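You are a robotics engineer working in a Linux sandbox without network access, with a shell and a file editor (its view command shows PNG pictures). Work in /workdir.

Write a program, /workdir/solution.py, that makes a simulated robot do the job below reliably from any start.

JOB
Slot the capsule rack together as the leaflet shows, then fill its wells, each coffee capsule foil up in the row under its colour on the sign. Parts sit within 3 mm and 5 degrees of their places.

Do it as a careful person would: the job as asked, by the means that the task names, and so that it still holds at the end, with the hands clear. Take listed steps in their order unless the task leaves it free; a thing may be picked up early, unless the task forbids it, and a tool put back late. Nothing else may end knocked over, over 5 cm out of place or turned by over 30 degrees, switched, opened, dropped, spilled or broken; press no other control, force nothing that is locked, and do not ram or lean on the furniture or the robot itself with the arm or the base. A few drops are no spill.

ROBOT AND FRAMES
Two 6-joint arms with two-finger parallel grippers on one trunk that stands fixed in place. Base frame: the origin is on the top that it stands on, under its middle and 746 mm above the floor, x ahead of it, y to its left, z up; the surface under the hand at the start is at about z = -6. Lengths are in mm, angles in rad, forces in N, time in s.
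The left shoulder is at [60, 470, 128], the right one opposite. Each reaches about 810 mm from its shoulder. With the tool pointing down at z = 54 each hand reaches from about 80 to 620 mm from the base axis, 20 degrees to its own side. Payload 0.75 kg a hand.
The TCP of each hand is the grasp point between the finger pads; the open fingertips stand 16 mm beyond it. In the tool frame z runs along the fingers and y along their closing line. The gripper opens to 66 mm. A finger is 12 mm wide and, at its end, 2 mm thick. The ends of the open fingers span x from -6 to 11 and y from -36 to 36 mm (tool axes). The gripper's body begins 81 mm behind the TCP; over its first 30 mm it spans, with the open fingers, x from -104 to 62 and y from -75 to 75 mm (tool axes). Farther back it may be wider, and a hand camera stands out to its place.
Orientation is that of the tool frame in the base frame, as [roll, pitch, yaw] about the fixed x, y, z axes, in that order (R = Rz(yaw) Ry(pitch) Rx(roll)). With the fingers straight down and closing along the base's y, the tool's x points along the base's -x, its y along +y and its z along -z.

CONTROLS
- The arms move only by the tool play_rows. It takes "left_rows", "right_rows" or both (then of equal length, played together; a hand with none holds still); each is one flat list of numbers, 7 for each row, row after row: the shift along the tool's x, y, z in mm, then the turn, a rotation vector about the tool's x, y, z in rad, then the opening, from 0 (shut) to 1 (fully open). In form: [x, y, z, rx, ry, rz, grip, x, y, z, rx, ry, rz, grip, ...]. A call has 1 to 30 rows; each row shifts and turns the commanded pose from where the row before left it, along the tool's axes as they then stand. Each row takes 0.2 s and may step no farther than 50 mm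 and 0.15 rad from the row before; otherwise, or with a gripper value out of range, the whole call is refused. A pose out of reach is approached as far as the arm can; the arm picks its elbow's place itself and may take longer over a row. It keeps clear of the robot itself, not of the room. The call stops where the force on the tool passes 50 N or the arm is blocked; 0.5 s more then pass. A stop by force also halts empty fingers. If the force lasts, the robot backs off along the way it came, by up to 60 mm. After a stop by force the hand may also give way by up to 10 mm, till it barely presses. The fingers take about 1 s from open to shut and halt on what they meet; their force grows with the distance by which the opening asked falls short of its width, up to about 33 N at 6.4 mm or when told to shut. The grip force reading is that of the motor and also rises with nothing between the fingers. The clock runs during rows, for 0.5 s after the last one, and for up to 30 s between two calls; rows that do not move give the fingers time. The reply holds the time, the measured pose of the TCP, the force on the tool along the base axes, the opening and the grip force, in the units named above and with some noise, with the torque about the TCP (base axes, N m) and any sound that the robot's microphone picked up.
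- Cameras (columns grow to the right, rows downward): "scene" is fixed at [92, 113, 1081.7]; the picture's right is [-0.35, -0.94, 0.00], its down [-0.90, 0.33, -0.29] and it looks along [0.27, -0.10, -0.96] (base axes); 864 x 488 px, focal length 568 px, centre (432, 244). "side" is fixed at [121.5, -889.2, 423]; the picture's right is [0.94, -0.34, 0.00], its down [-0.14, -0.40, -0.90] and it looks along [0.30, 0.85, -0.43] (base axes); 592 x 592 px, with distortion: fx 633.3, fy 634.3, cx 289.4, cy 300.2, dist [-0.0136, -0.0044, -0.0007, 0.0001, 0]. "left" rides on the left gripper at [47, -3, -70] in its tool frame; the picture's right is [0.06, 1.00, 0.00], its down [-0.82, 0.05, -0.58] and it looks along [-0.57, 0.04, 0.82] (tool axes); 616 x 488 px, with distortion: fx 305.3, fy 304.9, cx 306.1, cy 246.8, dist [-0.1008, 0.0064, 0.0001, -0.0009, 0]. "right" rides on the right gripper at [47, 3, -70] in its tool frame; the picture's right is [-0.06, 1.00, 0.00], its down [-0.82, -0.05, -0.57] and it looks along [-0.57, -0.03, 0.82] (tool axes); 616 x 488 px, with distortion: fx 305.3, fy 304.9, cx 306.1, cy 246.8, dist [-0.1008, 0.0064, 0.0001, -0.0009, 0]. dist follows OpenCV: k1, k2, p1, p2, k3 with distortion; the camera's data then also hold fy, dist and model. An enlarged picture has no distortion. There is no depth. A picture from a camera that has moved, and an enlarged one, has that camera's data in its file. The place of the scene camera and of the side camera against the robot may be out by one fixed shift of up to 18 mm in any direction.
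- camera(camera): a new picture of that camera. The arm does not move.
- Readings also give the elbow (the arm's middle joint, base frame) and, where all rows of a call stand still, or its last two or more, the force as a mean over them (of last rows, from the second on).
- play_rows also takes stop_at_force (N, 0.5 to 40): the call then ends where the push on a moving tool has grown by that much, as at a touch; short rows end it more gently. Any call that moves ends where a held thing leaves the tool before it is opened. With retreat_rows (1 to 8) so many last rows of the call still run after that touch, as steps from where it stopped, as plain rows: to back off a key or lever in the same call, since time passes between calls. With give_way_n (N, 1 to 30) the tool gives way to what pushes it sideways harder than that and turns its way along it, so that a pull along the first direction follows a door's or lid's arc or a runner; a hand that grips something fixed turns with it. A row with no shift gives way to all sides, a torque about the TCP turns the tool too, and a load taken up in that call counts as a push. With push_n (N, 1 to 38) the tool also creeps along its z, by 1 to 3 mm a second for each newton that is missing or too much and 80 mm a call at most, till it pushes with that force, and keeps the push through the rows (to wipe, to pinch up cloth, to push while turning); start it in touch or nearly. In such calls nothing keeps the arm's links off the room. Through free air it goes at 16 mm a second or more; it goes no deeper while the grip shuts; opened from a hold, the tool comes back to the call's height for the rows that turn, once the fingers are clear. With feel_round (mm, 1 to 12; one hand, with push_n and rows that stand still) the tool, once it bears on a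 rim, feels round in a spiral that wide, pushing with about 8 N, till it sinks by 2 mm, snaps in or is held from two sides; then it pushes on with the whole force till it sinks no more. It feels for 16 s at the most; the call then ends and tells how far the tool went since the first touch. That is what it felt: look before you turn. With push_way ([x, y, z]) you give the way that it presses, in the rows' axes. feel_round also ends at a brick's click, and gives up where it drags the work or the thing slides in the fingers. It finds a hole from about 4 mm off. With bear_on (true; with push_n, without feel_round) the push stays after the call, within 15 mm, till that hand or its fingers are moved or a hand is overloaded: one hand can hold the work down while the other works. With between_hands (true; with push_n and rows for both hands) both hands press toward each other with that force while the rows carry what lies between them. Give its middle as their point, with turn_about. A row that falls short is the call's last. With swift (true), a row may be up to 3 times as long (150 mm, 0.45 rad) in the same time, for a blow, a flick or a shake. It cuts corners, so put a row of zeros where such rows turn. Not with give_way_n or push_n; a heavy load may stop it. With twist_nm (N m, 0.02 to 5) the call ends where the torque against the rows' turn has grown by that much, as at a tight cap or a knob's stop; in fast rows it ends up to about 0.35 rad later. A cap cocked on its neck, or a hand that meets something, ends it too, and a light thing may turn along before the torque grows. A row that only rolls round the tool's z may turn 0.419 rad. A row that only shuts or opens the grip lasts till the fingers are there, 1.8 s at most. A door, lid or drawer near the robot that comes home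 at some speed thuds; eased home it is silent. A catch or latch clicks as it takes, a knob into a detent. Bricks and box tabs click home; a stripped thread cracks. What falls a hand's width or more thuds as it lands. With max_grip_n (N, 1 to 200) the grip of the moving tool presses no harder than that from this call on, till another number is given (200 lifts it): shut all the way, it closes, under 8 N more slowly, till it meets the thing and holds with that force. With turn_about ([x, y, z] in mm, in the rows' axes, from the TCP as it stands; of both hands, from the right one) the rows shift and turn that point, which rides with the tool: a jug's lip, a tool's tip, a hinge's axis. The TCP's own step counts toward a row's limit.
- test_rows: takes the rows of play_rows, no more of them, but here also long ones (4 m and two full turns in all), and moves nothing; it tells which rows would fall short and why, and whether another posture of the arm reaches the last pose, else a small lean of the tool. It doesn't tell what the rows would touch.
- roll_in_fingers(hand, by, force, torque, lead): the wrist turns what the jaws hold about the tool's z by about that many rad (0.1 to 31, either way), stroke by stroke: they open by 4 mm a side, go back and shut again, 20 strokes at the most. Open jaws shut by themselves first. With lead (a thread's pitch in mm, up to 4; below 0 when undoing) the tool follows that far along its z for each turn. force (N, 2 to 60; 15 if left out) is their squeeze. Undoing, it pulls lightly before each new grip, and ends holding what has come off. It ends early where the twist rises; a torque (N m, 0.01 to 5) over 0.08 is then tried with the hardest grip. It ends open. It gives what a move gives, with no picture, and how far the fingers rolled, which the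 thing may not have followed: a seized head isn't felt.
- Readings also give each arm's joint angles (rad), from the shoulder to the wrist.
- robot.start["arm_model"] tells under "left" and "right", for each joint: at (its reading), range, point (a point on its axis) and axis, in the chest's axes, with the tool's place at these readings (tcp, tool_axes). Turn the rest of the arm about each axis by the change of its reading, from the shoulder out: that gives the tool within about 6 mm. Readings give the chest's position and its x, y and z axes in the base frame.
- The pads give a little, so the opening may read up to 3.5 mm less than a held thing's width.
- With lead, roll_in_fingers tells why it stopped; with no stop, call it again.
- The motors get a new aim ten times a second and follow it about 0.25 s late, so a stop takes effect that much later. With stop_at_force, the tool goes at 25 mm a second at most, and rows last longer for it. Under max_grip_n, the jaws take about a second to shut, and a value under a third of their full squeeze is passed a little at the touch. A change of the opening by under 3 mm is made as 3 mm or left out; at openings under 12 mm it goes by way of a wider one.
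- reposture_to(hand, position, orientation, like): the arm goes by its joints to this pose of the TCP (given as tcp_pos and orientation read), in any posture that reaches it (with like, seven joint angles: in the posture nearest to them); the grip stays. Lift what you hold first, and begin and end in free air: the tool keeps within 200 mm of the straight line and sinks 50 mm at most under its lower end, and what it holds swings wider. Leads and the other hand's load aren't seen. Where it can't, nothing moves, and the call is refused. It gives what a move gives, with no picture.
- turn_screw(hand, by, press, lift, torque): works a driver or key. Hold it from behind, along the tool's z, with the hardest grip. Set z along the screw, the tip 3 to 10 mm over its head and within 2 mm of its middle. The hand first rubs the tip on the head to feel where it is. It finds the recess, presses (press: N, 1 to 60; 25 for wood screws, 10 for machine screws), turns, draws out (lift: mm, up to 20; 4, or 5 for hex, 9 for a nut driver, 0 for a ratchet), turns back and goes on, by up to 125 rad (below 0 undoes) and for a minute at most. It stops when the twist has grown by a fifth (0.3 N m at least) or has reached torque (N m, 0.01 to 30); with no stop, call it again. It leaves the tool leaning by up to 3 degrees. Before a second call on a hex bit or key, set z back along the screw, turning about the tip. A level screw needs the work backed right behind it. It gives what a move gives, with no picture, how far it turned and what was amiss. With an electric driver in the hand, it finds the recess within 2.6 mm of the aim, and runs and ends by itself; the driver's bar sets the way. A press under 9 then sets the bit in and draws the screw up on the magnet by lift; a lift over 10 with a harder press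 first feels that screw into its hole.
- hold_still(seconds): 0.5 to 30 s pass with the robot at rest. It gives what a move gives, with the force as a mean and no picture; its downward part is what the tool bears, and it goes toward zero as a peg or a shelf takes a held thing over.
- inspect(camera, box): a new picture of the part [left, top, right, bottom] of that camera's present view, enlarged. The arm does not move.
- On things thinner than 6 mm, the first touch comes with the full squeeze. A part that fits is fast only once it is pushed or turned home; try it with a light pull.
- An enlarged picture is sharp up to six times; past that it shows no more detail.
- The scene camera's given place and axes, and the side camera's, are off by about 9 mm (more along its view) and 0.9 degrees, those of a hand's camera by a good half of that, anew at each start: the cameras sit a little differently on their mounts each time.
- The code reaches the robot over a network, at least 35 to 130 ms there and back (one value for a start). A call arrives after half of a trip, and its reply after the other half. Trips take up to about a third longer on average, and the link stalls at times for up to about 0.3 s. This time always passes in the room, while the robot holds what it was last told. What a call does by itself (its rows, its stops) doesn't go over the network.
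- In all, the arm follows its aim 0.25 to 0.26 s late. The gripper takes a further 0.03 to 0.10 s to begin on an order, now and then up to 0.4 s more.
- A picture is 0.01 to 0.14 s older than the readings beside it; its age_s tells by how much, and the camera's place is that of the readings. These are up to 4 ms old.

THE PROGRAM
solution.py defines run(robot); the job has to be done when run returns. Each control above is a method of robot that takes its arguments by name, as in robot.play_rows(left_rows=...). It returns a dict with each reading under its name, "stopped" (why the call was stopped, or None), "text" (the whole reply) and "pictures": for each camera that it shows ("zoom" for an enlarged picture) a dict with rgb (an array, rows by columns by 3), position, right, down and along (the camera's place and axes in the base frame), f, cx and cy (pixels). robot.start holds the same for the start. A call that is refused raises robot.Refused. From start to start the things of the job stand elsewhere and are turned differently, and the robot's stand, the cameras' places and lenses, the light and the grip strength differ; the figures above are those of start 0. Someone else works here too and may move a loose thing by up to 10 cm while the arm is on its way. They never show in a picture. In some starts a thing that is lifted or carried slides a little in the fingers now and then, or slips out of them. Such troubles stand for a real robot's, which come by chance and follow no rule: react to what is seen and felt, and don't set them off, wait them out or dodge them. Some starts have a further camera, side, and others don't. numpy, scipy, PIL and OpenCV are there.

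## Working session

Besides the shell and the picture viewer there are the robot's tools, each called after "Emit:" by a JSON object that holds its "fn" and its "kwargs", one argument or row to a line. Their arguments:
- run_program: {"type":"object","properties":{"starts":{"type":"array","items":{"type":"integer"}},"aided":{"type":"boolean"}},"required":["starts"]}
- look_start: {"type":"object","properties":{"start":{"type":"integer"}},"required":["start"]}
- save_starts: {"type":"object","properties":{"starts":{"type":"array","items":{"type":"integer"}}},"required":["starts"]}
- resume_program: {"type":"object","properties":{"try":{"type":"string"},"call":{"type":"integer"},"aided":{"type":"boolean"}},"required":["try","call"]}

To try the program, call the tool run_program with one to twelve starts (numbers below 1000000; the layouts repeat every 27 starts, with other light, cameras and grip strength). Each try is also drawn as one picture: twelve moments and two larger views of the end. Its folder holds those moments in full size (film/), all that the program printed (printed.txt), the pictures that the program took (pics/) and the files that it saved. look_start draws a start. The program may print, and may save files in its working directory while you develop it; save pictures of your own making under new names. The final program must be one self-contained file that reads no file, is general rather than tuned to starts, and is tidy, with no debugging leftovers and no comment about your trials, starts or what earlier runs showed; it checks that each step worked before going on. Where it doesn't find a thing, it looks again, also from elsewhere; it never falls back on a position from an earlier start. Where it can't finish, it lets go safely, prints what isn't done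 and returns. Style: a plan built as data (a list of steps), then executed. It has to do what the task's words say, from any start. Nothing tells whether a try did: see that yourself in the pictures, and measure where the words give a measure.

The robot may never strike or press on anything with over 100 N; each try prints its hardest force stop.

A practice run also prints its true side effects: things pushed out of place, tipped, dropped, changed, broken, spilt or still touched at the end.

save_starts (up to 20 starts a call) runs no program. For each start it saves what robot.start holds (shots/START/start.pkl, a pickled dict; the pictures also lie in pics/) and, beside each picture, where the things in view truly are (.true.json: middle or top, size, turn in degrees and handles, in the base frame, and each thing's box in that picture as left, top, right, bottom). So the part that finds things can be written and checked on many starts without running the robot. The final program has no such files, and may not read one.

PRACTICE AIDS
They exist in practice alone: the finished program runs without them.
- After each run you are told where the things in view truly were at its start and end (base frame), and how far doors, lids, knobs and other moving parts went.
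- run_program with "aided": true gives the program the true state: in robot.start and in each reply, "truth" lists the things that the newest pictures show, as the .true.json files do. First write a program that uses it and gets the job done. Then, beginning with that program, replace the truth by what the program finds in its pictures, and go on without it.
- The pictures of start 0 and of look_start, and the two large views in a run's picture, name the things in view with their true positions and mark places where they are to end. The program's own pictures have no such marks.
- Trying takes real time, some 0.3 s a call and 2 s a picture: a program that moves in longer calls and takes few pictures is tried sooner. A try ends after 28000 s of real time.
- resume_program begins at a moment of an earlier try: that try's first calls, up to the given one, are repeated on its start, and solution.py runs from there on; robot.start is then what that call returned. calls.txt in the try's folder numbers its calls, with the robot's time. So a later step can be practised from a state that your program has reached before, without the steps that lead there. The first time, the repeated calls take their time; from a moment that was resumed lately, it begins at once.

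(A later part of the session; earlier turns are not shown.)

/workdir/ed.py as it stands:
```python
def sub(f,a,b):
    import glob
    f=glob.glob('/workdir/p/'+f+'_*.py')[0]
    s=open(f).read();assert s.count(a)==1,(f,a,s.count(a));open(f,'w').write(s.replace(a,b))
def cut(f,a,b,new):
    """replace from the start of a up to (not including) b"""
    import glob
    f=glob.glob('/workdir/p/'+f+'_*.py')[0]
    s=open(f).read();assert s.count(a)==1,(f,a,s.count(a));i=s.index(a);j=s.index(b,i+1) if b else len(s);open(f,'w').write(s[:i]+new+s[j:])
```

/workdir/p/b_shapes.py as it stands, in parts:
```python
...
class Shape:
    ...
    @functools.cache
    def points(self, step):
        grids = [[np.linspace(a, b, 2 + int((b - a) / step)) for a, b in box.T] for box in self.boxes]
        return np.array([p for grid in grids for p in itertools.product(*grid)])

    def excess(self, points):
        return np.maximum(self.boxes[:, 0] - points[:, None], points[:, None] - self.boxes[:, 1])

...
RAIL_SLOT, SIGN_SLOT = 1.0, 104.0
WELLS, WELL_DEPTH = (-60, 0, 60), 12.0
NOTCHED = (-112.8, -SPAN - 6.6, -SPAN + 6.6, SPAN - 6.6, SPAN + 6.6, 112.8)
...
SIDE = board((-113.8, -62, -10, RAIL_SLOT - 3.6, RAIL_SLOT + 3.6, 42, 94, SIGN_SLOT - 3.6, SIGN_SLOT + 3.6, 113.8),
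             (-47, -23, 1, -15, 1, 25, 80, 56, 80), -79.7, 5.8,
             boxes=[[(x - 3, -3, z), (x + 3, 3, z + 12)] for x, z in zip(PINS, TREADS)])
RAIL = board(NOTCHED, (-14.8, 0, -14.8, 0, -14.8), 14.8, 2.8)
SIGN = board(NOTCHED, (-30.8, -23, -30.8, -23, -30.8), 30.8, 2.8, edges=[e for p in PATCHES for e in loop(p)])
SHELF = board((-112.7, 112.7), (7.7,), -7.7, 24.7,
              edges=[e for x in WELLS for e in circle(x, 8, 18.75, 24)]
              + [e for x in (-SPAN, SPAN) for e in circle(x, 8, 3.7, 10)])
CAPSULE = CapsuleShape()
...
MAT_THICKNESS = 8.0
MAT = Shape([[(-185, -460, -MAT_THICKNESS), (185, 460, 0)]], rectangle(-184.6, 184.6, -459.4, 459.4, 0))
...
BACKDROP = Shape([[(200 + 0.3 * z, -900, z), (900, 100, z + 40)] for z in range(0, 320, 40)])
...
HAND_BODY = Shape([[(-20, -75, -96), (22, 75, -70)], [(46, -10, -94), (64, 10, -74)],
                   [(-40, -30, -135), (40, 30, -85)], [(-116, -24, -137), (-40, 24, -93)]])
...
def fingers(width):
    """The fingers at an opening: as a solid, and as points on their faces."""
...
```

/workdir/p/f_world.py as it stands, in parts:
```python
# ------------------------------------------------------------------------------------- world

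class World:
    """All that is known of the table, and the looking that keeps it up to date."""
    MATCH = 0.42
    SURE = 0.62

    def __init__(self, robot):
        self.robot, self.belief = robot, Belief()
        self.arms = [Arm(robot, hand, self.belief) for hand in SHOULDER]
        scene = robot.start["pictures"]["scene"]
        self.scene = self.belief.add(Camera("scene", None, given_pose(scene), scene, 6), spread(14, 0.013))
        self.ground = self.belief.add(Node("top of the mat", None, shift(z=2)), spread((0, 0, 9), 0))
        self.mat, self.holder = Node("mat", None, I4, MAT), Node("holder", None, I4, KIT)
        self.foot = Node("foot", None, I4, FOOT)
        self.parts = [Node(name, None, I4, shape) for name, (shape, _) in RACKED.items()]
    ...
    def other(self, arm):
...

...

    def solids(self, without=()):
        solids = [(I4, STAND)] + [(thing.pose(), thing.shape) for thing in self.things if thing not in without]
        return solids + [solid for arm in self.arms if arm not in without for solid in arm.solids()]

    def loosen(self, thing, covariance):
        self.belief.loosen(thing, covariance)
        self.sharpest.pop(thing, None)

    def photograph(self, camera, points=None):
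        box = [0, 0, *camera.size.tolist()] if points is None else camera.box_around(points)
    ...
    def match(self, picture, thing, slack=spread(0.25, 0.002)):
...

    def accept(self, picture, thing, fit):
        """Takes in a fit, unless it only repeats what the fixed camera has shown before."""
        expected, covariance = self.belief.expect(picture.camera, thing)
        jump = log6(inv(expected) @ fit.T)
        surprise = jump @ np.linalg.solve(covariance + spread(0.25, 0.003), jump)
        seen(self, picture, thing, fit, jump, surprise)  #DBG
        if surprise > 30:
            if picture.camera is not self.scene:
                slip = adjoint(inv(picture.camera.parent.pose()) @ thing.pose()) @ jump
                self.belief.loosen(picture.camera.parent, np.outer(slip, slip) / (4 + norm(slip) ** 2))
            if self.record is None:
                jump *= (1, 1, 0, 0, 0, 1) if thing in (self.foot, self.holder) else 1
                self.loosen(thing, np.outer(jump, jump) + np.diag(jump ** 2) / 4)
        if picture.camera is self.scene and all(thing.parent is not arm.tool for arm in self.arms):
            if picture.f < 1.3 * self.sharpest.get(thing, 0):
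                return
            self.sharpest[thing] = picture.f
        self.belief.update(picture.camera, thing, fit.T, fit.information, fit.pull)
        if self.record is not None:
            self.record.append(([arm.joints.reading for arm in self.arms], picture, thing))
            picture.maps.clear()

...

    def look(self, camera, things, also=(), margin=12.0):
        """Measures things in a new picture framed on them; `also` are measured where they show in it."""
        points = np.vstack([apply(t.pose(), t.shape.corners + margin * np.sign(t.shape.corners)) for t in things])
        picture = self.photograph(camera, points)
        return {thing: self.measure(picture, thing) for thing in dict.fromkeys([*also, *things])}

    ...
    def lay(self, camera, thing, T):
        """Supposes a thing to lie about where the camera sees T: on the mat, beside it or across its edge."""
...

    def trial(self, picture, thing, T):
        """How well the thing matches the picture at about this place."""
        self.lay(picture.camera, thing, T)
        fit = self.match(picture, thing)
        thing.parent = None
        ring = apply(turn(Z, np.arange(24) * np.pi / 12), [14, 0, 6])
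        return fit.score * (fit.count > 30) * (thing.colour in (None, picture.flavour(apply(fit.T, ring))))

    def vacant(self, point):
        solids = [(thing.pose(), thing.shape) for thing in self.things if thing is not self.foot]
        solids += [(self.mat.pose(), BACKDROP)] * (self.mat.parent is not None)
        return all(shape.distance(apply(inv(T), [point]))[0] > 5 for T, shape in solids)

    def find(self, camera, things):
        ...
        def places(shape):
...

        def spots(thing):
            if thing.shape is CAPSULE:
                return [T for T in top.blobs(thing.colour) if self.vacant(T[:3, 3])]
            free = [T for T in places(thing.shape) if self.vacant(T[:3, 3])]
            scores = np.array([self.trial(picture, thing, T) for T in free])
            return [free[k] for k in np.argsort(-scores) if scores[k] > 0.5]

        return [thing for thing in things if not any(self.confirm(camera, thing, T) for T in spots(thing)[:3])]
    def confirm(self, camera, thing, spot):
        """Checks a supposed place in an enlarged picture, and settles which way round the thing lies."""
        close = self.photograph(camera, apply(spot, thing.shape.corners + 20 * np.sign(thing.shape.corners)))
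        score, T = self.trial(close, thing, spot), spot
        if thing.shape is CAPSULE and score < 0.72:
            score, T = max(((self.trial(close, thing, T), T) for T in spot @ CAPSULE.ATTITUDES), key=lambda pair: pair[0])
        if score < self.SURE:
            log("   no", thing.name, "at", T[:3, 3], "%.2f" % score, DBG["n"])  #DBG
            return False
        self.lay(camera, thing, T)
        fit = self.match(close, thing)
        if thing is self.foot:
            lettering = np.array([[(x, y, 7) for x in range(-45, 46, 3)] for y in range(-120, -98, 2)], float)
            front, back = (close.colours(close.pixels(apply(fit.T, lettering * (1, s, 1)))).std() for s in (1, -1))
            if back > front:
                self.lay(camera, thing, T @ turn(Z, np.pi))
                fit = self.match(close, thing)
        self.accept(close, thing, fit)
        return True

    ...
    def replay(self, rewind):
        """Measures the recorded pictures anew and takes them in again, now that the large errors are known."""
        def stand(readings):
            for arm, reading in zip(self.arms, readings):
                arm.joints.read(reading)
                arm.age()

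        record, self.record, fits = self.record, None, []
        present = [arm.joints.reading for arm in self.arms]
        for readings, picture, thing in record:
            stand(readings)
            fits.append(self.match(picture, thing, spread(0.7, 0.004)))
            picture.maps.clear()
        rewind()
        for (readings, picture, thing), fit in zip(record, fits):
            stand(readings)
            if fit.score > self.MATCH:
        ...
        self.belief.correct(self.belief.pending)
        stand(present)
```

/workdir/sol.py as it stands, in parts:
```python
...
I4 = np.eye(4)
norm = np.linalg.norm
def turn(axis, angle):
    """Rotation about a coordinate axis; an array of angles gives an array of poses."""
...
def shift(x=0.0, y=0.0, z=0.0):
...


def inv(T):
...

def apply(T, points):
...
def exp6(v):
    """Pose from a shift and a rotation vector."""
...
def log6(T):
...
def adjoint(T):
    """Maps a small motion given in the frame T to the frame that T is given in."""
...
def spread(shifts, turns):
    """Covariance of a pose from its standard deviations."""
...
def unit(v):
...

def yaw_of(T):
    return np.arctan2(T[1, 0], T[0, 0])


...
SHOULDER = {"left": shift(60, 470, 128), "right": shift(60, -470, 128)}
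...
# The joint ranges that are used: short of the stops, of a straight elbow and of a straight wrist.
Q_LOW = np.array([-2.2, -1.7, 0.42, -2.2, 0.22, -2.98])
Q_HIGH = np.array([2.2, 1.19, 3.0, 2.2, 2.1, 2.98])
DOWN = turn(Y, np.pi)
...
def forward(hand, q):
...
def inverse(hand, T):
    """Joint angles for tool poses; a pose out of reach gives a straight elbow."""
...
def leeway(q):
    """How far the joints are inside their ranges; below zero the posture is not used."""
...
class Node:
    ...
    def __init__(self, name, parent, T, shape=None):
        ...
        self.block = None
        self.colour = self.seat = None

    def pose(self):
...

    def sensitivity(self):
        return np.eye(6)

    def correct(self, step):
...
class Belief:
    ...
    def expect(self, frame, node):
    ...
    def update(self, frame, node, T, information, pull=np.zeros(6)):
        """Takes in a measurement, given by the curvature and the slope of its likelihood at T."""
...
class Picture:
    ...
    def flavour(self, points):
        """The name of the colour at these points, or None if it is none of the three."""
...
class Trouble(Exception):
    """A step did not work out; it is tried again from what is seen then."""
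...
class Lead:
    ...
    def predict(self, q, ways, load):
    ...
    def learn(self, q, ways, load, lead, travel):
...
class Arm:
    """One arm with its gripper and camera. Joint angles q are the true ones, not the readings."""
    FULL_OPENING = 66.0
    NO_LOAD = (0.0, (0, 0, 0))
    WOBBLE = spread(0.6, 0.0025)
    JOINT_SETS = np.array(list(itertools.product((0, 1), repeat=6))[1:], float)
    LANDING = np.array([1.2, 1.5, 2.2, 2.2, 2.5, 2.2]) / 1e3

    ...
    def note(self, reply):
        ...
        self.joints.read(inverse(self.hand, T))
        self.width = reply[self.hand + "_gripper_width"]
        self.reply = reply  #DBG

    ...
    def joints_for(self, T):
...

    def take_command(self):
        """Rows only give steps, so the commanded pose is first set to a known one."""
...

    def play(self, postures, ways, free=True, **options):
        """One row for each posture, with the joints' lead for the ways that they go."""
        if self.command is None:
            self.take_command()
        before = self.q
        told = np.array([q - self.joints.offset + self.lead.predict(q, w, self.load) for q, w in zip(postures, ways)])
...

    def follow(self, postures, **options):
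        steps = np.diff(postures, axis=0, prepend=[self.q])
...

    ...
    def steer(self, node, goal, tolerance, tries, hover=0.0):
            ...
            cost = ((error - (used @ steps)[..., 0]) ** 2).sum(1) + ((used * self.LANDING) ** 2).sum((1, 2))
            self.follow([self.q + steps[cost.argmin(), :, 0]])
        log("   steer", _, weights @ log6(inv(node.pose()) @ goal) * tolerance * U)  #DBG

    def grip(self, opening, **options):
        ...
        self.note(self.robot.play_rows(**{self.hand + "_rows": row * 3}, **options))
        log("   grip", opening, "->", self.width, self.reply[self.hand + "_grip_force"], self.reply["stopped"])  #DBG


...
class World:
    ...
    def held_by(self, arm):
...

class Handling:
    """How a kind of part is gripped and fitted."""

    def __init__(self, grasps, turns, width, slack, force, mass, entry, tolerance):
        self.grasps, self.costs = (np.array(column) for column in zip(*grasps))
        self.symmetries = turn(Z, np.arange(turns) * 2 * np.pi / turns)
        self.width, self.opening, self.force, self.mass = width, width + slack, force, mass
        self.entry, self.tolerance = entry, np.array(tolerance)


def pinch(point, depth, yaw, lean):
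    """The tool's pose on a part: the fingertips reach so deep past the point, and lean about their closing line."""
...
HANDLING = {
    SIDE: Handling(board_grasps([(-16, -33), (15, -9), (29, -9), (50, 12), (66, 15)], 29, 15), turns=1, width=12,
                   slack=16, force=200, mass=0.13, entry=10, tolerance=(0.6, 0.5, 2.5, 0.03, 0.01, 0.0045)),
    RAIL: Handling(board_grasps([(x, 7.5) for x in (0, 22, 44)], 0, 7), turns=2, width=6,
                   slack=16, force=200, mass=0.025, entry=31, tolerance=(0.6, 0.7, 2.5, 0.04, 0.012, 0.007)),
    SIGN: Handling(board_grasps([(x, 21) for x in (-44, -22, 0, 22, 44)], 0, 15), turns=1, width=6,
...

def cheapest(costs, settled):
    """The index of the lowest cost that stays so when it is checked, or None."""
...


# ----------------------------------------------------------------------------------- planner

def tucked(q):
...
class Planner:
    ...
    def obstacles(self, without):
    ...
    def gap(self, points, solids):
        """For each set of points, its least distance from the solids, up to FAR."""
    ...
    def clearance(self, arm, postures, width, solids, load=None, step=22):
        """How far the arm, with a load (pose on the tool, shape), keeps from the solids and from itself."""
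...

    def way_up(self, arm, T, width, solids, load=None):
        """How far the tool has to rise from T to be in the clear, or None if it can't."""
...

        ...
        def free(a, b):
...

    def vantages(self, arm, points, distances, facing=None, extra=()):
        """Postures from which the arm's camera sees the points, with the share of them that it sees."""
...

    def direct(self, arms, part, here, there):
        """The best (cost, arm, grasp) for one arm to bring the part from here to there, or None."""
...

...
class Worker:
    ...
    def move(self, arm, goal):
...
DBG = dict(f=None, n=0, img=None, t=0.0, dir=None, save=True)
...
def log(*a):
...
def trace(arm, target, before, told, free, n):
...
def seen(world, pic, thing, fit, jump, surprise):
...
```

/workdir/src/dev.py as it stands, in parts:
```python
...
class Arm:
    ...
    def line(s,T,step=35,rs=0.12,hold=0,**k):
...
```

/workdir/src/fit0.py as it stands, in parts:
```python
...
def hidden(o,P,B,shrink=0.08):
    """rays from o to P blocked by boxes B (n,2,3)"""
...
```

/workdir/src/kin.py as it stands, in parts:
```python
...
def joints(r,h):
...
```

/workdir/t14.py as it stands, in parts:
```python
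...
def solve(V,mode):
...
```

View /tmp/a.png

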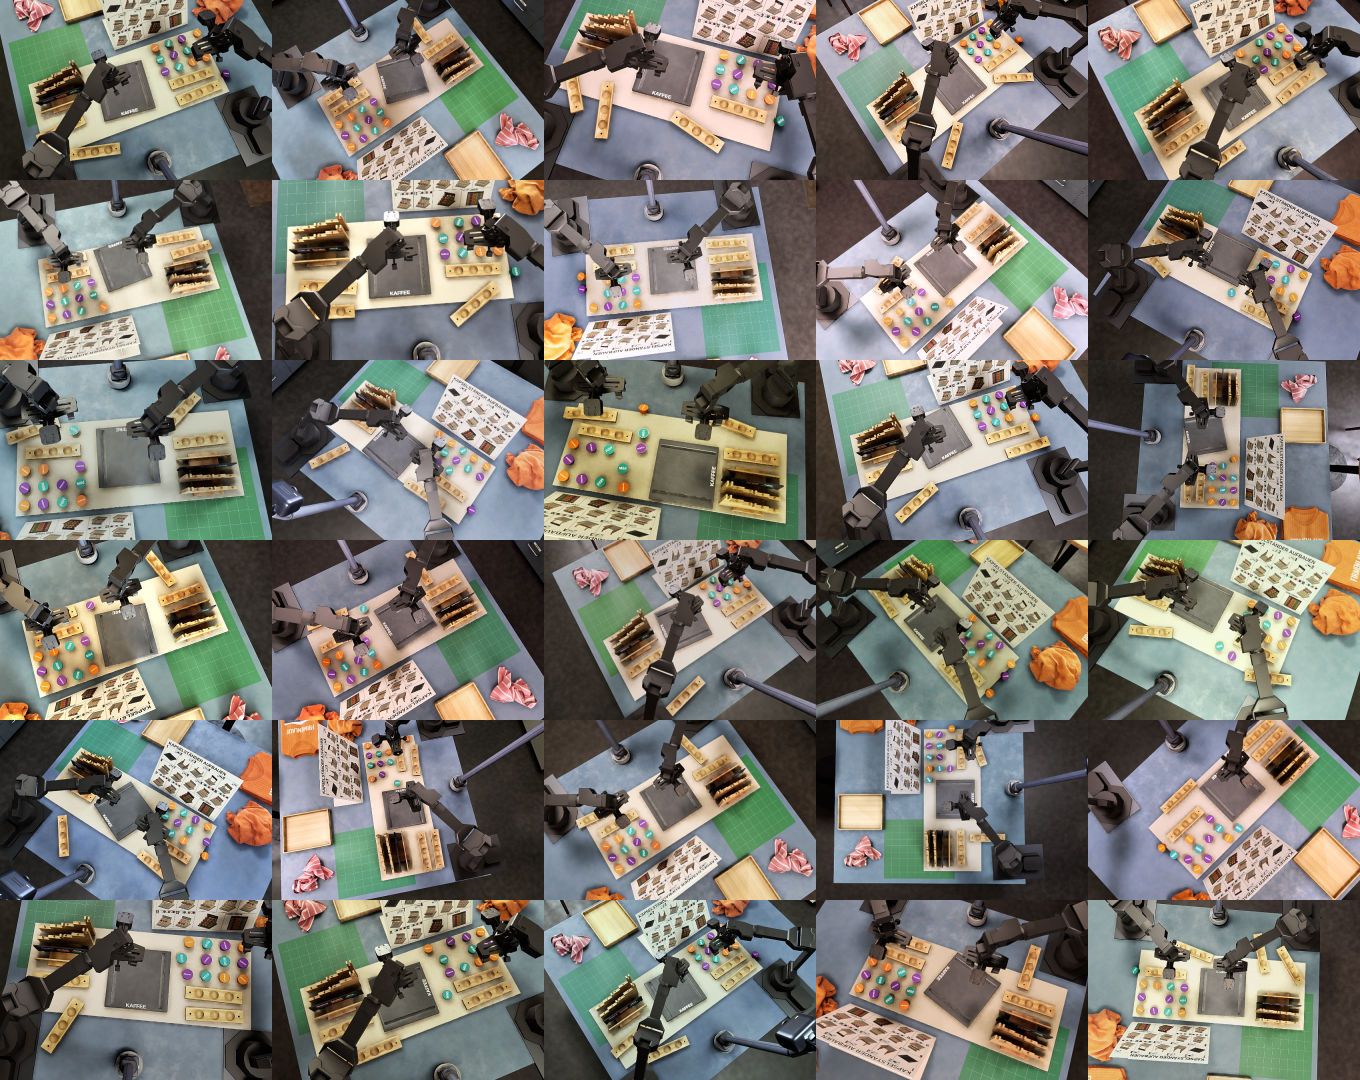

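```bash
cd /workdir && for r in 011_start1 011_start2 011_start20 011_start3 011_start5; do echo == $r; grep -E "INSERT|  dip|  down" runs/$r/log.txt | awk '/INSERT/{p=($0!~/capsule/)} p' | sed 's/[][]//g' | awk '/INSERT/{printf "\n%s%s:",$4,$5;next}{printf " %s(%.1f %.1f %.0f r%.0f)",$2,$3,$4,$5,$8}'; done
```

```text
== 011_start1

side1: dip(0.1 -0.7 8 r-1) down(0.7 -0.1 0 r-2)
side2: dip(0.2 0.1 7 r1) down(0.1 0.3 1 r0)
rail: dip(-1.5 0.7 28 r-1) down(-0.3 0.5 8 r1) dip(-0.1 0.6 26 r-0) down(-0.3 0.5 1 r-2)
sign: dip(-0.7 -0.2 27 r1) down(-1.0 -0.1 1 r1)
shelf3: dip(0.2 -0.1 11 r-3) down(0.4 -0.4 1 r1)
shelf4: dip(-1.6 1.2 6 r-2) down(0.8 0.0 1 r1) dip(0.3 0.0 8 r-2) down(0.2 0.2 1 r2)
shelf2: dip(0.7 1.0 13 r2) down(0.8 -0.5 1 r-4)
shelf1: dip(-0.3 0.2 11 r1) down(-1.0 -0.1 1 r0)== 011_start2

side1: dip(-0.1 0.0 8 r1) down(-0.4 -0.3 -0 r0)
side2: dip(-0.1 -0.9 11 r3) down(0.5 -2.8 10 r1) dip(0.9 -0.1 10 r2) down(0.4 -0.7 8 r-4) dip(1.7 -2.8 12 r-1) down(1.4 -2.8 10 r-6) dip(0.6 -0.5 12 r0) down(0.9 -0.3 0 r-1)
rail: dip(0.8 -5.8 28 r1) down(0.2 -1.1 0 r3) dip(0.8 -3.7 25 r-1) down(-0.1 0.5 1 r-3)
sign: dip(-1.1 -1.2 28 r-3) down(-0.8 -0.7 0 r-4)
shelf2:
shelf2:
shelf2: dip(-1.2 0.1 14 r4) down(0.3 -1.8 12 r-5)
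shelf2: dip(-0.4 0.5 10 r-2) down(-1.4 0.1 2 r-3)
shelf1: dip(2.0 0.0 7 r-5) down(-2.0 0.5 1 r2)
shelf4: dip(-0.9 0.2 6 r1) down(0.7 1.1 0 r3)
shelf3: dip(-5.0 -5.2 38 r1) down(-4.1 0.2 59 r-9)== 011_start20

side1: dip(-0.4 -0.3 8 r-3) down(0.9 -0.7 -0 r-4)
side2: dip(-1.1 1.0 8 r0) down(-0.6 0.2 0 r3)
rail: dip(0.2 -0.4 29 r-2) down(-0.6 -0.6 1 r-0)
sign: dip(0.1 -0.6 25 r7) down(-1.5 -0.3 -0 r4)
shelf3: dip(-0.7 -0.3 6 r-8) down(-1.1 -0.5 0 r-3)
shelf2: dip(-1.4 4.1 15 r-12) down(-3.5 1.3 16 r-4)
shelf2: dip(0.3 1.1 12 r-0) down(0.2 0.7 1 r1)
shelf4: dip(-0.9 -0.1 10 r1) down(-0.7 0.3 1 r8)
shelf1: dip(-1.9 -0.1 13 r0) down(-1.4 -0.2 1 r1)== 011_start3

side1: dip(-0.6 -0.3 7 r2) down(0.9 -0.3 0 r-3)
side2: dip(0.5 -0.1 9 r3) down(-0.1 -0.5 -0 r-1)
rail: dip(-0.1 0.1 30 r-0) down(-0.1 0.8 1 r0)
sign: dip(-0.1 -0.6 29 r5) down(1.6 0.5 8 r-4) dip(0.5 0.7 31 r5) down(1.2 0.9 0 r3)
shelf3:
shelf3:== 011_start5

side1: dip(0.9 -0.7 10 r-3) down(1.2 -1.2 0 r-3)
```

```bash
cd /workdir && cp -r p p_011 && cat > e3.py <<'E'
from ed import *
# ---- shapes
sub('b','(-60, 0, 60), 12.0','(-60, 0, 60), 9.0')
sub('b','''    def excess(self, points):
        radial''','''    def points(self, step):
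        return self.corners

    def excess(self, points):
        radial''')
sub('a','0.42, -2.2','0.38, -2.2')
cut('a','def yaw_of','# ------','''def length_of(T):
    """How far a pose is from the origin."""
    return norm(T[..., :3, 3], axis=-1)


''')
# ---- belief
sub('c','self.colour = self.seat = None','self.colour, self.seat, self.guides = None, None, []')
sub('c','''    def sensitivity(self):
        return np.eye(6)
''','''    def lineage(self):
        """The node and all that bear it."""
        return [self] + (self.parent.lineage() if self.parent else [])

    def sensitivity(self):
        return np.eye(6)
''')
# ---- arm
cut('e','    def take_command','    def follow','''    def send(self, control, **arguments):
        reply = control(**arguments)
        self.note(reply)
        if reply["stopped"]:
            log("STOP", reply["text"])  #DBG
            self.command = None
            raise Trouble(f"the {self.hand} arm was stopped: {reply['stopped']}")

    def send_pose(self, T):
        self.send(self.robot.reposture_to, hand=self.hand, position=T[:3, 3].tolist(), like=self.angles,
                  orientation=Rotation.from_matrix(T[:3, :3]).as_euler("xyz").tolist())
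        self.command = T

    def send_rows(self, poses, **options):
        """Rows only give steps, so the commanded pose has to be known first. None is a row that stands still."""
        if self.command is None:
            self.send_pose(forward(self.hand, self.joints.reading + self.lead.predict(self.q, np.zeros(6), self.load)))
        rows, grip = [], min(self.opening / self.FULL_OPENING, 1.0)
        for T in poses:
            if T is None:
                rows.append([0.0] * 6 + [grip])
                continue
            step, self.command = log6(inv(self.command) @ T), T
            parts = int(max(norm(step[:3]) / 49, norm(step[3:]) / 0.148)) + 1
            rows += [[*log6(inv(a) @ b).tolist(), grip] for a, b in itertools.pairwise(exp6(np.linspace(0, step, parts + 1)))]
        for first in range(0, len(rows), 30):
            self.send(self.robot.play_rows, **{self.hand + "_rows": sum(rows[first:first + 30], [])}, **options)

    def play(self, postures, ways, free=True):
        """Goes through the postures, with the joints' lead for the ways that they go.
        A single step is given as a pose, which lands more truly than a row, unless it is too small for that."""
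        before = self.q
        told = np.array([q - self.joints.offset + self.lead.predict(q, w, self.load) for q, w in zip(postures, ways)])
        poses = forward(self.hand, told)
        try:
            if len(poses) == 1 and (self.command is None or norm(log6(inv(self.command) @ poses[0]) / self.DEAD_ZONE) > 1):
                self.send_pose(poses[0])
                poses = []
        except self.robot.Refused as refusal:
            log("REFUSED", refusal)  #DBG
            pass
        self.send_rows(poses)
        self.ways = ways[-1]
        trace(self, postures[-1], before, told[-1], free, len(poses))  #DBG
        if free:
            miss = log6(inv(forward(self.hand, postures[-1])) @ self.joints.T)
            if norm(miss[:3]) > 25 or norm(miss[3:]) > 0.1:
                self.command = None
                raise Trouble(f"the {self.hand} arm did not get where it was sent")
            self.lead.learn(self.q, self.ways, self.load, told[-1] - self.joints.reading, self.q - before)

''')
sub('e','    JOINT_SETS =','    DEAD_ZONE = np.array([1.5, 1.5, 1.5, 0.01, 0.01, 0.01])\n    JOINT_SETS =')
sub('e','''        self.width = reply[self.hand + "_gripper_width"]
''','''        self.width, self.angles = reply[self.hand + "_gripper_width"], list(reply[self.hand + "_joint angles"])
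''')
sub('e','''            self.follow([self.q + steps[cost.argmin(), :, 0]])''','''            self.follow([np.clip(self.q + steps[cost.argmin(), :, 0], Q_LOW - 0.04, Q_HIGH + 0.04)])''')
cut('e','''        if self.command is None:
            self.take_command()
        row =''','        log("   grip"','''        self.send_rows([None] * 4, **options)
''')
# ---- world
cut('f','    def accept(','    def look(','''    def surprise(self, picture, thing, fit, slack=spread(0.25, 0.003)):
        expected, covariance = self.belief.expect(picture.camera, thing)
        jump = log6(inv(expected) @ fit.T)
        return jump @ np.linalg.solve(covariance + slack, jump)

    def accept(self, picture, thing, fit):
        """Takes in a fit, the less the more it surprises, unless it only repeats what the fixed camera has shown."""
        expected, covariance = self.belief.expect(picture.camera, thing)
        surprise = self.surprise(picture, thing, fit)
        seen(self, picture, thing, fit, log6(inv(expected) @ fit.T), surprise)  #DBG
        if picture.camera is self.scene and not self.holder_of(thing):
            if picture.f < 1.3 * self.sharpest.get(thing, 0):
                return
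            self.sharpest[thing] = picture.f
        damping = np.linalg.inv(np.eye(6) + fit.information @ covariance * max(surprise / self.STARTLING - 1, 0))
        self.belief.update(picture.camera, thing, fit.T, damping @ fit.information, damping @ fit.pull)
        if self.record is not None:
            self.record.append(([arm.joints.reading for arm in self.arms], picture, thing))
            picture.maps.clear()

    def play(self, node):
        """How a thing or a hand can move a little unseen: between the fingers, in its seat or along the table."""
        if node.shape is None:
            return Arm.WOBBLE / 4
        if self.holder_of(node):
            frame, play = inv(node.T) @ shift(z=14), spread((0.7, 0.2, 0.7), HANDLING[node.shape].sway)
        elif node in (self.foot, self.holder):
            frame, play = I4, spread((1, 1, 0), (0, 0, 0.006))
        elif node.parent is self.ground:
            frame, play = inv(node.T) @ shift(*node.T[:3, 3]), spread((1, 1, 0.6), (0.02, 0.02, 0.012))
        elif node.shape is CAPSULE:
            frame, play = I4, spread(0.5, 0.025)
        else:
            frame, play = shift(z=node.shape.bounds[0, Z]), spread((0.5, 0.3, 0.4), (0.006, 0.004, 0.002))
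        return adjoint(frame) @ play @ adjoint(frame).T

    def measure(self, picture, thing):
        """True if the thing is where it is thought to be or near it, False if not, None if it is hidden.
        Where the match is poor or startling, it is tried whether the thing or something that bears it has moved."""
        fit = self.match(picture, thing)
        if not fit.count:
            return None
        surprise = self.surprise(picture, thing, fit)
        if fit.score < self.SURE or surprise > self.STARTLING:
            hands = [arm.tool for arm in self.arms if (arm.tool is thing.parent) != (arm.camera is picture.camera)]
            movers = [node for node in thing.lineage() if node.shape and self.record is None
                      and (picture.camera is self.scene if node in (self.foot, self.holder) else node is thing)]
            merit, moved = fit.score - min(surprise, 100) / 400 + 0.06, None
            for node in hands + movers:
                through = adjoint(inv(thing.pose()) @ node.pose())
                slack = through @ self.play(node) @ through.T * 25 + spread(0.25, 0.003)
                wider = self.match(picture, thing, slack)
                gain = wider.score - self.surprise(picture, thing, wider, slack) / 400 - 2 / (wider.count + 1) - merit
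                if gain > 0 and wider.score > 0.55:
                    fit, merit, moved = wider, merit + gain, node
            if moved:
                log("   MOVED", moved.name, "%.0f" % surprise)  #DBG
                self.loosen(moved, 25 * self.play(moved))
        if fit.score < self.MATCH:
            seen(self, picture, thing, fit, None, 0)  #DBG
            return False if fit.count > 30 else None
        self.accept(picture, thing, fit)
        return True

''')
sub('f','    SURE = 0.62\n','    SURE = 0.62\n    STARTLING = 25\n')
sub('f','''    def solids(self, without=()):''','''    def holder_of(self, part):
        return next((arm for arm in self.arms if part.parent is arm.tool), None)

    def solids(self, without=()):''')
sub('f','''        self.sharpest.pop(thing, None)

    def photograph''','''        self.sharpest = {other: f for other, f in self.sharpest.items() if thing not in other.lineage()}

    def photograph''')
cut('f','    def trial(','    def vacant','''    def trial(self, picture, thing, T):
        """How well the thing matches the picture at about this place, and where exactly."""
        self.lay(picture.camera, thing, T)
        fit = self.match(picture, thing)
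        thing.parent = None
        ring = apply(turn(Z, np.arange(24) * np.pi / 12), [14, 0, 6])
        right = fit.count > 30 and thing.colour in (None, picture.flavour(apply(fit.T, ring)))
        step = (picture.camera.pose() @ fit.T - T)[:2, 3]
        return fit.score * right, shift(*step) @ T

''')
sub('f','''            free = [T for T in places(thing.shape) if self.vacant(T[:3, 3])]
            scores = np.array([self.trial(picture, thing, T) for T in free])
            return [free[k] for k in np.argsort(-scores) if scores[k] > 0.5]
''','''            trials = [self.trial(picture, thing, T) for T in places(thing.shape) if self.vacant(T[:3, 3])]
            return [T for score, T in sorted(trials, key=lambda trial: -trial[0]) if score > 0.5]
''')
sub('f','''        score, T = self.trial(close, thing, spot), spot
''','''        score, T = self.trial(close, thing, spot)
''')
sub('f','max(((self.trial(close, thing, T), T) for T in spot @ CAPSULE.ATTITUDES), key=lambda pair: pair[0])','max((self.trial(close, thing, T) for T in spot @ CAPSULE.ATTITUDES), key=lambda trial: trial[0])')
sub('f','''        stand(present)
''','''        stand(present)
        log("   replay", [round(float(fit.score), 2) for fit in fits])  #DBG
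        return [picture.camera for (_, picture, _), fit in zip(record, fits) if fit.score > self.SURE]
''')
sub('f','''now that the large errors are known."""''','''now that the large errors are known.
        Gives the camera of each picture that matches well."""''')
E
python e3.py; grep -n "yaw_of\|take_command" p/*.py; sed -i 's/holder_of/carrier/g' p/f_world.py
```

```text
(no output)
```

```bash
cd /workdir && cat > e3.py <<'E'
from ed import *
sub('f','fit, merit, moved = wider, merit + gain, node','fit, merit, moved = wider, merit + gain + 0.04, node')
cut('g','class Handling','def cheapest','''class Handling:
    """How a kind of part is gripped, how it can sway in the fingers, and how it is fitted."""

    def __init__(self, grasps, turns, force, mass, sway, entry, tolerance):
        self.grasps, self.costs = (np.array(column) for column in zip(*grasps))
        self.symmetries = turn(Z, np.arange(turns) * 2 * np.pi / turns)
        self.force, self.mass, self.sway = force, mass, sway
        self.entry, self.tolerance = entry, np.array(tolerance)


''')
E
echo
```

```text
(no output)
```

```bash
cd /workdir && cat > e3.py <<'E'
from ed import *
sub('f','fit, merit, moved = wider, merit + gain, node','fit, merit, moved = wider, merit + gain + 0.04, node')
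cut('g','class Handling','def cheapest','''Grasp = collections.namedtuple("Grasp", "T width opening")


class Handling:
    """How a kind of part is gripped, how it can sway in the fingers, and how it is fitted."""

    def __init__(self, grasps, turns, slack, force, mass, sway, entry, tolerance):
        self.grasps, self.widths, self.costs = (np.array(column) for column in zip(*grasps))
        self.symmetries = turn(Z, np.arange(turns) * 2 * np.pi / turns)
        self.slack, self.force, self.mass, self.sway = slack, force, mass, sway
        self.entry, self.tolerance = entry, np.array(tolerance)

    def grasp(self, T, width):
        return Grasp(T, width, min(width + self.slack, Arm.FULL_OPENING))


def pinches(tips, width, leans, yaws=(0, np.pi), rolls=(0,), cost=0.0):
    """Poses of the tool with the fingertips at a point of the part, each with its width and cost. The hand
    comes from above, or from the faces that the rolls about x turn it to, and leans about its closing line."""
    return [(turn(X, roll) @ shift(*tips) @ shift(z=5.5 * abs(np.sin(lean))) @ turn(Z, yaw) @ turn(Y, lean) @ DOWN
             @ shift(-2.5, 0, -17), width, cost + lean ** 2) for roll in rolls for yaw in yaws for lean in np.radians(leans)]


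def board_pinches(points, width, balance, lever):
    return [grasp for x, z in points
            for grasp in pinches((x, 0, z), width, range(-60, 61, 10), cost=((x - balance) / lever) ** 2)]


# The grasps with rolls are for parts that lie on another face. A shelf is fitted by the bridge between
# two wells, since there is no room for a finger behind it on the rack.
LEANS, FLAT = range(-40, 41, 10), (np.pi / 2, -np.pi / 2)
HANDLING = {
    SIDE: Handling(board_pinches([(19, -25), (29, -25), (38, -25)], 12, 29, 12),
                   turns=1, slack=16, force=200, mass=0.13, sway=(0.01, 0.03, 0.005),
                   entry=10, tolerance=(0.6, 0.5, 2.5, 0.03, 0.01, 0.0045)),
    RAIL: Handling(board_pinches([(x, -1) for x in (0, 22, 44)], 6, 0, 35) + pinches((0, 0, -1.5), 30, LEANS, rolls=FLAT[:1]),
                   turns=2, slack=16, force=200, mass=0.025, sway=(0.01, 0.03, 0.005),
                   entry=31, tolerance=(0.6, 0.7, 2.5, 0.04, 0.012, 0.007)),
    SIGN: Handling(board_pinches([(x, 6) for x in (-30, -15, 0, 15, 30)], 6, 0, 25) + pinches((0, 0, -1.5), 62, LEANS, rolls=FLAT),
                   turns=1, slack=16, force=200, mass=0.06, sway=(0.01, 0.03, 0.005),
                   entry=32, tolerance=(0.7, 0.7, 2.5, 0.04, 0.012, 0.007)),
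    SHELF: Handling(pinches((30, 0, 0), 24, LEANS, FLAT) + pinches((0, 0, -4), 50, LEANS, rolls=[np.pi])
                    + pinches((0, 0, 17), 16, LEANS, rolls=FLAT[:1]),
                    turns=2, slack=16, force=200, mass=0.09, sway=(0.02, 0.03, 0.015),
                    entry=12, tolerance=(0.7, 0.7, 2.5, 0.03, 0.012, 0.007)),
    CAPSULE: Handling([grasp for lean in range(-110, 111, 10) for grasp in pinches(
                          apply(turn(Y, np.radians(lean)), (0, 0, -8)) + (0, 0, 11.5 - 5.5 * abs(np.sin(np.radians(lean)))), 42, [lean], [0])]
                      + pinches((0, 0, -2), 36, range(-50, 51, 10), [0], [np.pi]),
                      turns=24, slack=12, force=9, mass=0.012, sway=(0.03, 0.03, 0.03),
                      entry=WELL_DEPTH, tolerance=(1.2, 1.2, 3, 0.05, 0.05, 1)),
}


def strain(q, spare=0.07):
    """The cost of a posture: high near the ends of the joints' ranges, endless with less than this to spare."""
    room = np.minimum(leeway(q), (q[..., 2] - Q_LOW[2]) / 2)
    return np.where(room > spare, 0.08 / (abs(room) + 0.02) + 0.05 * q[..., 3] ** 2, np.inf)


class Holds:
    """The ways in which an arm can hold a part that rests at T, or that is in the air (None).
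    Clearance is checked only for the likely ones."""

    def __init__(self, planner, arm, part, T, as_held=False):
        handling = self.handling = HANDLING[part.shape]
        self.planner, self.arm, self.part, self.T = planner, arm, part, T
        grasps, self.widths, costs = handling.grasps, handling.widths, handling.costs
        if as_held:
            grasps, self.widths, costs = inv(part.T)[None], [arm.width], np.zeros(1)
        self.grasps = handling.symmetries @ grasps[:, None]
        self.cost = np.tile(costs[:, None] / 2, len(handling.symmetries))
        self.checked = np.full(self.cost.shape, T is None)
        if T is not None:
            tools = shift(z=[[[0]], [[handling.entry + 18]]]) @ T @ self.grasps
            self.cost += strain(arm.joints_for(tools), 0 if as_held else 0.07).max(0)
            self.cost[tools[0, ..., Z, Z] > -0.3] = np.inf

    @property
    def best(self):
        return self.cost.min(1)

    def grasp(self, k):
        return self.handling.grasp(self.grasps[k, self.cost[k].argmin()], self.widths[k])

    def settled(self, k):
        """Whether the cost of this grasp is final; if not, its clearance is added in."""
        key = k, self.cost[k].argmin()
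        if self.checked[key]:
            return True
        self.checked[key] = True
        room = self.planner.room_at(self.arm, self.part, self.T, self.grasp(k))
        self.cost[key] += max(2 / room - 0.3, 0) if room > (1 if len(self.cost) > 1 else 0) else np.inf
        return False


''')
sub('g','''# ----------------------------------------------------------------------------------- planner
''','''def shared_grasp(*ends):
    """The cost of the best grasp that suits all these Holds, and that grasp as the last has it; or None."""
    index = cheapest(lambda: sum(end.best for end in ends), lambda k: all(end.settled(k) for end in ends))
    return index and (sum(end.best[index] for end in ends), ends[-1].grasp(*index))


# ----------------------------------------------------------------------------------- planner

# What to do next with a part: which arm takes it how, and where it is then put down or handed over.
Move = collections.namedtuple("Move", "cost arm grasp place handover", defaults=[None, None])


def cheapest_move(moves):
    return min(moves, key=lambda move: move.cost, default=None)

''')
cut('g','    def way_up','    def vantages','''    def way_out(self, arm, T, width, solids, load=None):
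        """The nearest pose in the clear to which the tool gets from T by rising or, if empty, by backing off."""
        up, back = np.array([0, 0, 1.0]), -T[:3, Z]
        for direction in [up] if load else [back, unit(up + back), up]:
            poses = shift(*np.outer(direction, [30, 42, 55, 70, 90, 115, 145, 180])) @ T
            postures = arm.joints_for(poses)
            reach = np.cumprod(leeway(postures) > 0).sum()
            if reach:
                gaps = np.minimum(self.clearance(arm, postures[:reach], width, solids, load), 19)
                if gaps.max() > 8 and (load or gaps[:gaps.argmax() + 1].min() > 1):
                    return poses[gaps.argmax()]
        return None

    def room_at(self, arm, part, T, grasp):
        """The least clearance of the hand in taking or leaving the part at T."""
        solids, itself, tool = self.obstacles([part, *self.world.arms]), [(T, part.shape)], T @ grasp.T
        room = self.clearance(arm, arm.joints_for(tool[None]), grasp.opening, solids, step=12)[0]
        for extra, load in ((itself, None), ([], (inv(grasp.T), part.shape))):
            end = self.way_out(arm, tool, grasp.opening, solids + extra, load) if room > 0 else None
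            if end is None:
                return 0.0
            postures = arm.joints_for(np.linspace(tool, end, 5)[1:-1])
            room = min(room, self.clearance(arm, postures, grasp.opening, solids, step=12).min())
        return min(room, self.gap(apply(tool[None], HAND_BODY.points(12)), solids + itself)[0] - 4)

    def lane(self, arm, low, high):
        """The sideways shift that keeps the load clearest of things on its way between two poses of the tool."""
        part = self.world.held_by(arm)
        shifts = np.array([I4] + [shift(r * np.cos(a), r * np.sin(a)) for r in (4, 9) for a in np.arange(8) * np.pi / 4])
        postures = arm.joints_for(shifts[:, None] @ np.linspace(low, high, 5)).reshape(-1, 6)
        gaps = self.clearance(arm, postures, arm.width, self.obstacles([part, *self.world.arms]), (part.T, part.shape), 12)
        return shifts[np.where(leeway(postures) > 0, np.minimum(gaps, 8), -9).reshape(-1, 5).min(1).argmax()]

    def route(self, arm, goal, insist=True):
        """Postures that lead to the goal, directly or over the top, or None."""
        part, start = self.world.held_by(arm), arm.q
        solids, load = self.obstacles([arm, part]), part and (part.T, part.shape)
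        width, ends = max(arm.width, arm.opening), np.array([start, goal])
        at_ends, places = self.clearance(arm, ends, width, solids, load), forward(arm.hand, ends)[:, :3, 3]

        @functools.cache
        def spare(a, b):
            """The least share of the wanted clearance that a leg has."""
            postures = np.linspace(a, b, 2 + int(length([a, b]) / 18))
            away = norm(forward(arm.hand, postures)[:, None, :3, 3] - places, axis=2)
            wanted = np.clip((at_ends - 3 + 0.15 * away).min(1), 1, self.MARGIN)
            return (self.clearance(arm, postures, width, solids, load) / wanted)[1:].min()

        def length(corners):
            return norm(np.diff(corners, axis=0) * (500, 500, 400, 180, 220, 120), axis=1).sum()

        def raised(q, scattered):
            tool = forward(arm.hand, q)
            higher = [q - (0, a, 0, 0, 0, 0) for a in (0.12, 0.3)] + [(q + tucked(q)) / 2, tucked(q)]
            higher += list(inverse(arm.hand, np.r_[shift(z=[50, 120, 200]) @ tool, tool @ shift(z=[-60]),
                                                   shift(*self.random.normal((0, 0, 60), 60, (scattered, 3)).T) @ tool]))
            return [[]] + [[tuple(p)] for p in higher if leeway(p) > 0]

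        for share, scattered in ((1, 0), (0.7, 6), (0.45, 10))[:3 if insist else 1]:
            ways = [[tuple(start), *a, *b, tuple(goal)]
                    for a, b in itertools.product(raised(start, scattered), raised(goal, scattered))]
            ways += [[*way[:2], tuple(tucked(start)), tuple(tucked(goal)), *way[2:]] for way in ways if len(way) == 4]
            for way in sorted(ways, key=lambda way: length(way) + 40 * len(way)):
                if all(spare(*leg) >= share for leg in sorted(itertools.pairwise(way), key=length)):
                    if share < 1: log("   tight route", share)  #DBG
                    return np.array(way[1:])
        return None

''')
cut('g','    def direct(',None,'''    def starts(self, part):
        """For each arm that may take the part, or for the one that has it, the ways to hold it."""
        carrier = self.world.carrier(part)
        if carrier:
            return [Holds(self, carrier, part, None, as_held=True)]
        return [Holds(self, arm, part, part.pose()) for arm in self.world.arms]

    def direct(self, part, there):
        """The best Move by which one arm brings the part there, or None."""
        held = bool(self.world.carrier(part))
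        return cheapest_move(Move(found[0], start.arm, found[1]) for start in self.starts(part)
                             if (found := shared_grasp(Holds(self, start.arm, part, there, held), start)))

    def free_places(self, part):
        """Level, empty places to stand the part, those between the arms first."""
        yaws = 1 if part.shape is CAPSULE else 12 // len(HANDLING[part.shape].symmetries)
        x, y, yaw = np.mgrid[-330:150:12, -390:391:30, :yaws].reshape(3, -1)
        poses, mat = shift(x, y, -part.shape.bounds[0, Z]) @ turn(Z, yaw * np.pi / 6), self.world.mat.pose()
        corners = apply(poses, part.shape.corners)
        inside = corners[..., X] - MAT.bounds[0, X]
        poses[inside.max(1) < 0, Z, 3] -= MAT_THICKNESS
        level = (inside.min(1) > 4) | (inside.max(1) < -12)
        level &= (abs(corners[..., Y]).max(1) < MAT.bounds[1, Y]) & (apply(mat, corners)[..., X].min(1) > 60)
        poses, yaw = mat @ poses[level], yaw[level]
        sole = part.shape.points(30)
        sole = sole[sole[:, Z] < part.shape.bounds[0, Z] + 25]
        gaps = self.gap(apply(poses, sole), self.world.solids([part, *self.world.arms]) + [(mat, BACKDROP)])
        reach = np.max([norm(poses[:, :2, 3] - T[:2, 3], axis=1) for T in SHOULDER.values()], 0)
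        left, places = np.argsort(reach + abs(poses[:, X, 3] - 200) / 2 - 2 * gaps), []
        left = left[gaps[left] > 20]
        while len(left) and len(places) < 120:
            places.append(poses[left[0]])
            left = left[(yaw[left] != yaw[left[0]]) | (length_of(poses[left] - places[-1]) > 55)]
        return places

    def stopover(self, part, there):
        """The best Move that puts the part down where it can be taken on to there (None: anywhere), or None."""
        arms, starts, held = self.world.arms, self.starts(part), bool(self.world.carrier(part))
        ends, moves = [Holds(self, arm, part, there) for arm in arms], []
        options = [(start, Holds(self, start.arm, part, place, held), end, onward)
                   for place in self.free_places(part) for end in ends
                   for onward in [Holds(self, end.arm, part, place)] for start in starts]

        def hope(option):
            return (option[0].best + option[1].best).min() + (option[2].best + option[3].best).min()

        for start, down, end, onward in sorted(options, key=hope):
            if (first := shared_grasp(down, start)) and (second := shared_grasp(end, onward)):
                moves.append(Move(first[0] + second[0], start.arm, first[1], down.T))
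                if len(moves) > 3:
                    break
        return cheapest_move(moves)

    def handover(self, part, there):
        """The best Move by which one hand passes the part to the other for there (None: for anywhere), or None."""
        return cheapest_move(filter(None, (self.passing(give, Holds(self, self.world.other(give.arm), part, there))
                                           for give in self.starts(part))))

    def passing(self, give, take):
        if take.T is None:
            take.cost[take.grasps[..., Z, Z] > -0.85] = np.inf
        pairs, meetings = np.zeros((len(give.cost), *take.cost.shape)), {}

        def grasps(i, j, s):
            return {give.arm: give.grasp(i), take.arm: take.handling.grasp(take.grasps[j, s], take.widths[j])}

        def apart(a, b):
            hand = np.vstack([fingers(round(a.opening))[1][::3], HAND_BODY.points(22)])
            return self.gap(apply(a.T @ shift(z=[0, -25, -50]), hand), [(b.T, fingers(round(b.opening))[0]), (b.T, HAND_BODY)]).min()

        def settled(i, j, s):
            a, b = grasps(i, j, s).values()
            if apart(a, b) > 8 and apart(b, a) > 8 and len(meetings) < 60:
                if not (give.settled(i) and take.settled(j)):
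                    return False
                meetings[i, j, s] = self.meeting(give.part, grasps(i, j, s))
            pairs[i, j, s] = np.inf if meetings.get((i, j, s)) is None else 0
            return not pairs[i, j, s]

        index = cheapest(lambda: give.best[:, None, None] + take.best[:, None] + pairs, settled)
        return index and Move(give.best[index[0]] + take.best[index[1]], give.arm, give.grasp(index[0]),
                              meetings[index], grasps(*index)[take.arm])

    def meeting(self, part, grasps):
        """A pose in the air at which both arms can hold the part, or None."""
        poses = shift(*self.random.uniform((180, -120, 170), (400, 120, 380), (4000, 3)).T)
        poses[:, :3, :3] = Rotation.from_quat(self.random.normal(size=(len(poses), 4))).as_matrix()
        postures = {arm: arm.joints_for(poses[:, None] @ grasp.T @ shift(z=[0, -60])) for arm, grasp in grasps.items()}
        cost = sum(strain(q, 0.2).max(1) for q in postures.values()) + poses[:, Z, 3] / 500
        solids = self.obstacles([part, *grasps])
        for k in np.argsort(cost)[:min(np.isfinite(cost).sum(), 40)]:
            if all(self.clearance(arm, q[k], 40, solids, (inv(grasps[arm].T), part.shape)).min() > self.MARGIN
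                   for arm, q in postures.items()):
                (a, qa), (b, qb) = postures.items()
                if self.clearance(a, qa[k], 40, b.solids(qb[k, 0])[2:]).min() > self.MARGIN:
                    return poses[k]
        return None
''')
E
python e3.py
```

```text
(no output)
```

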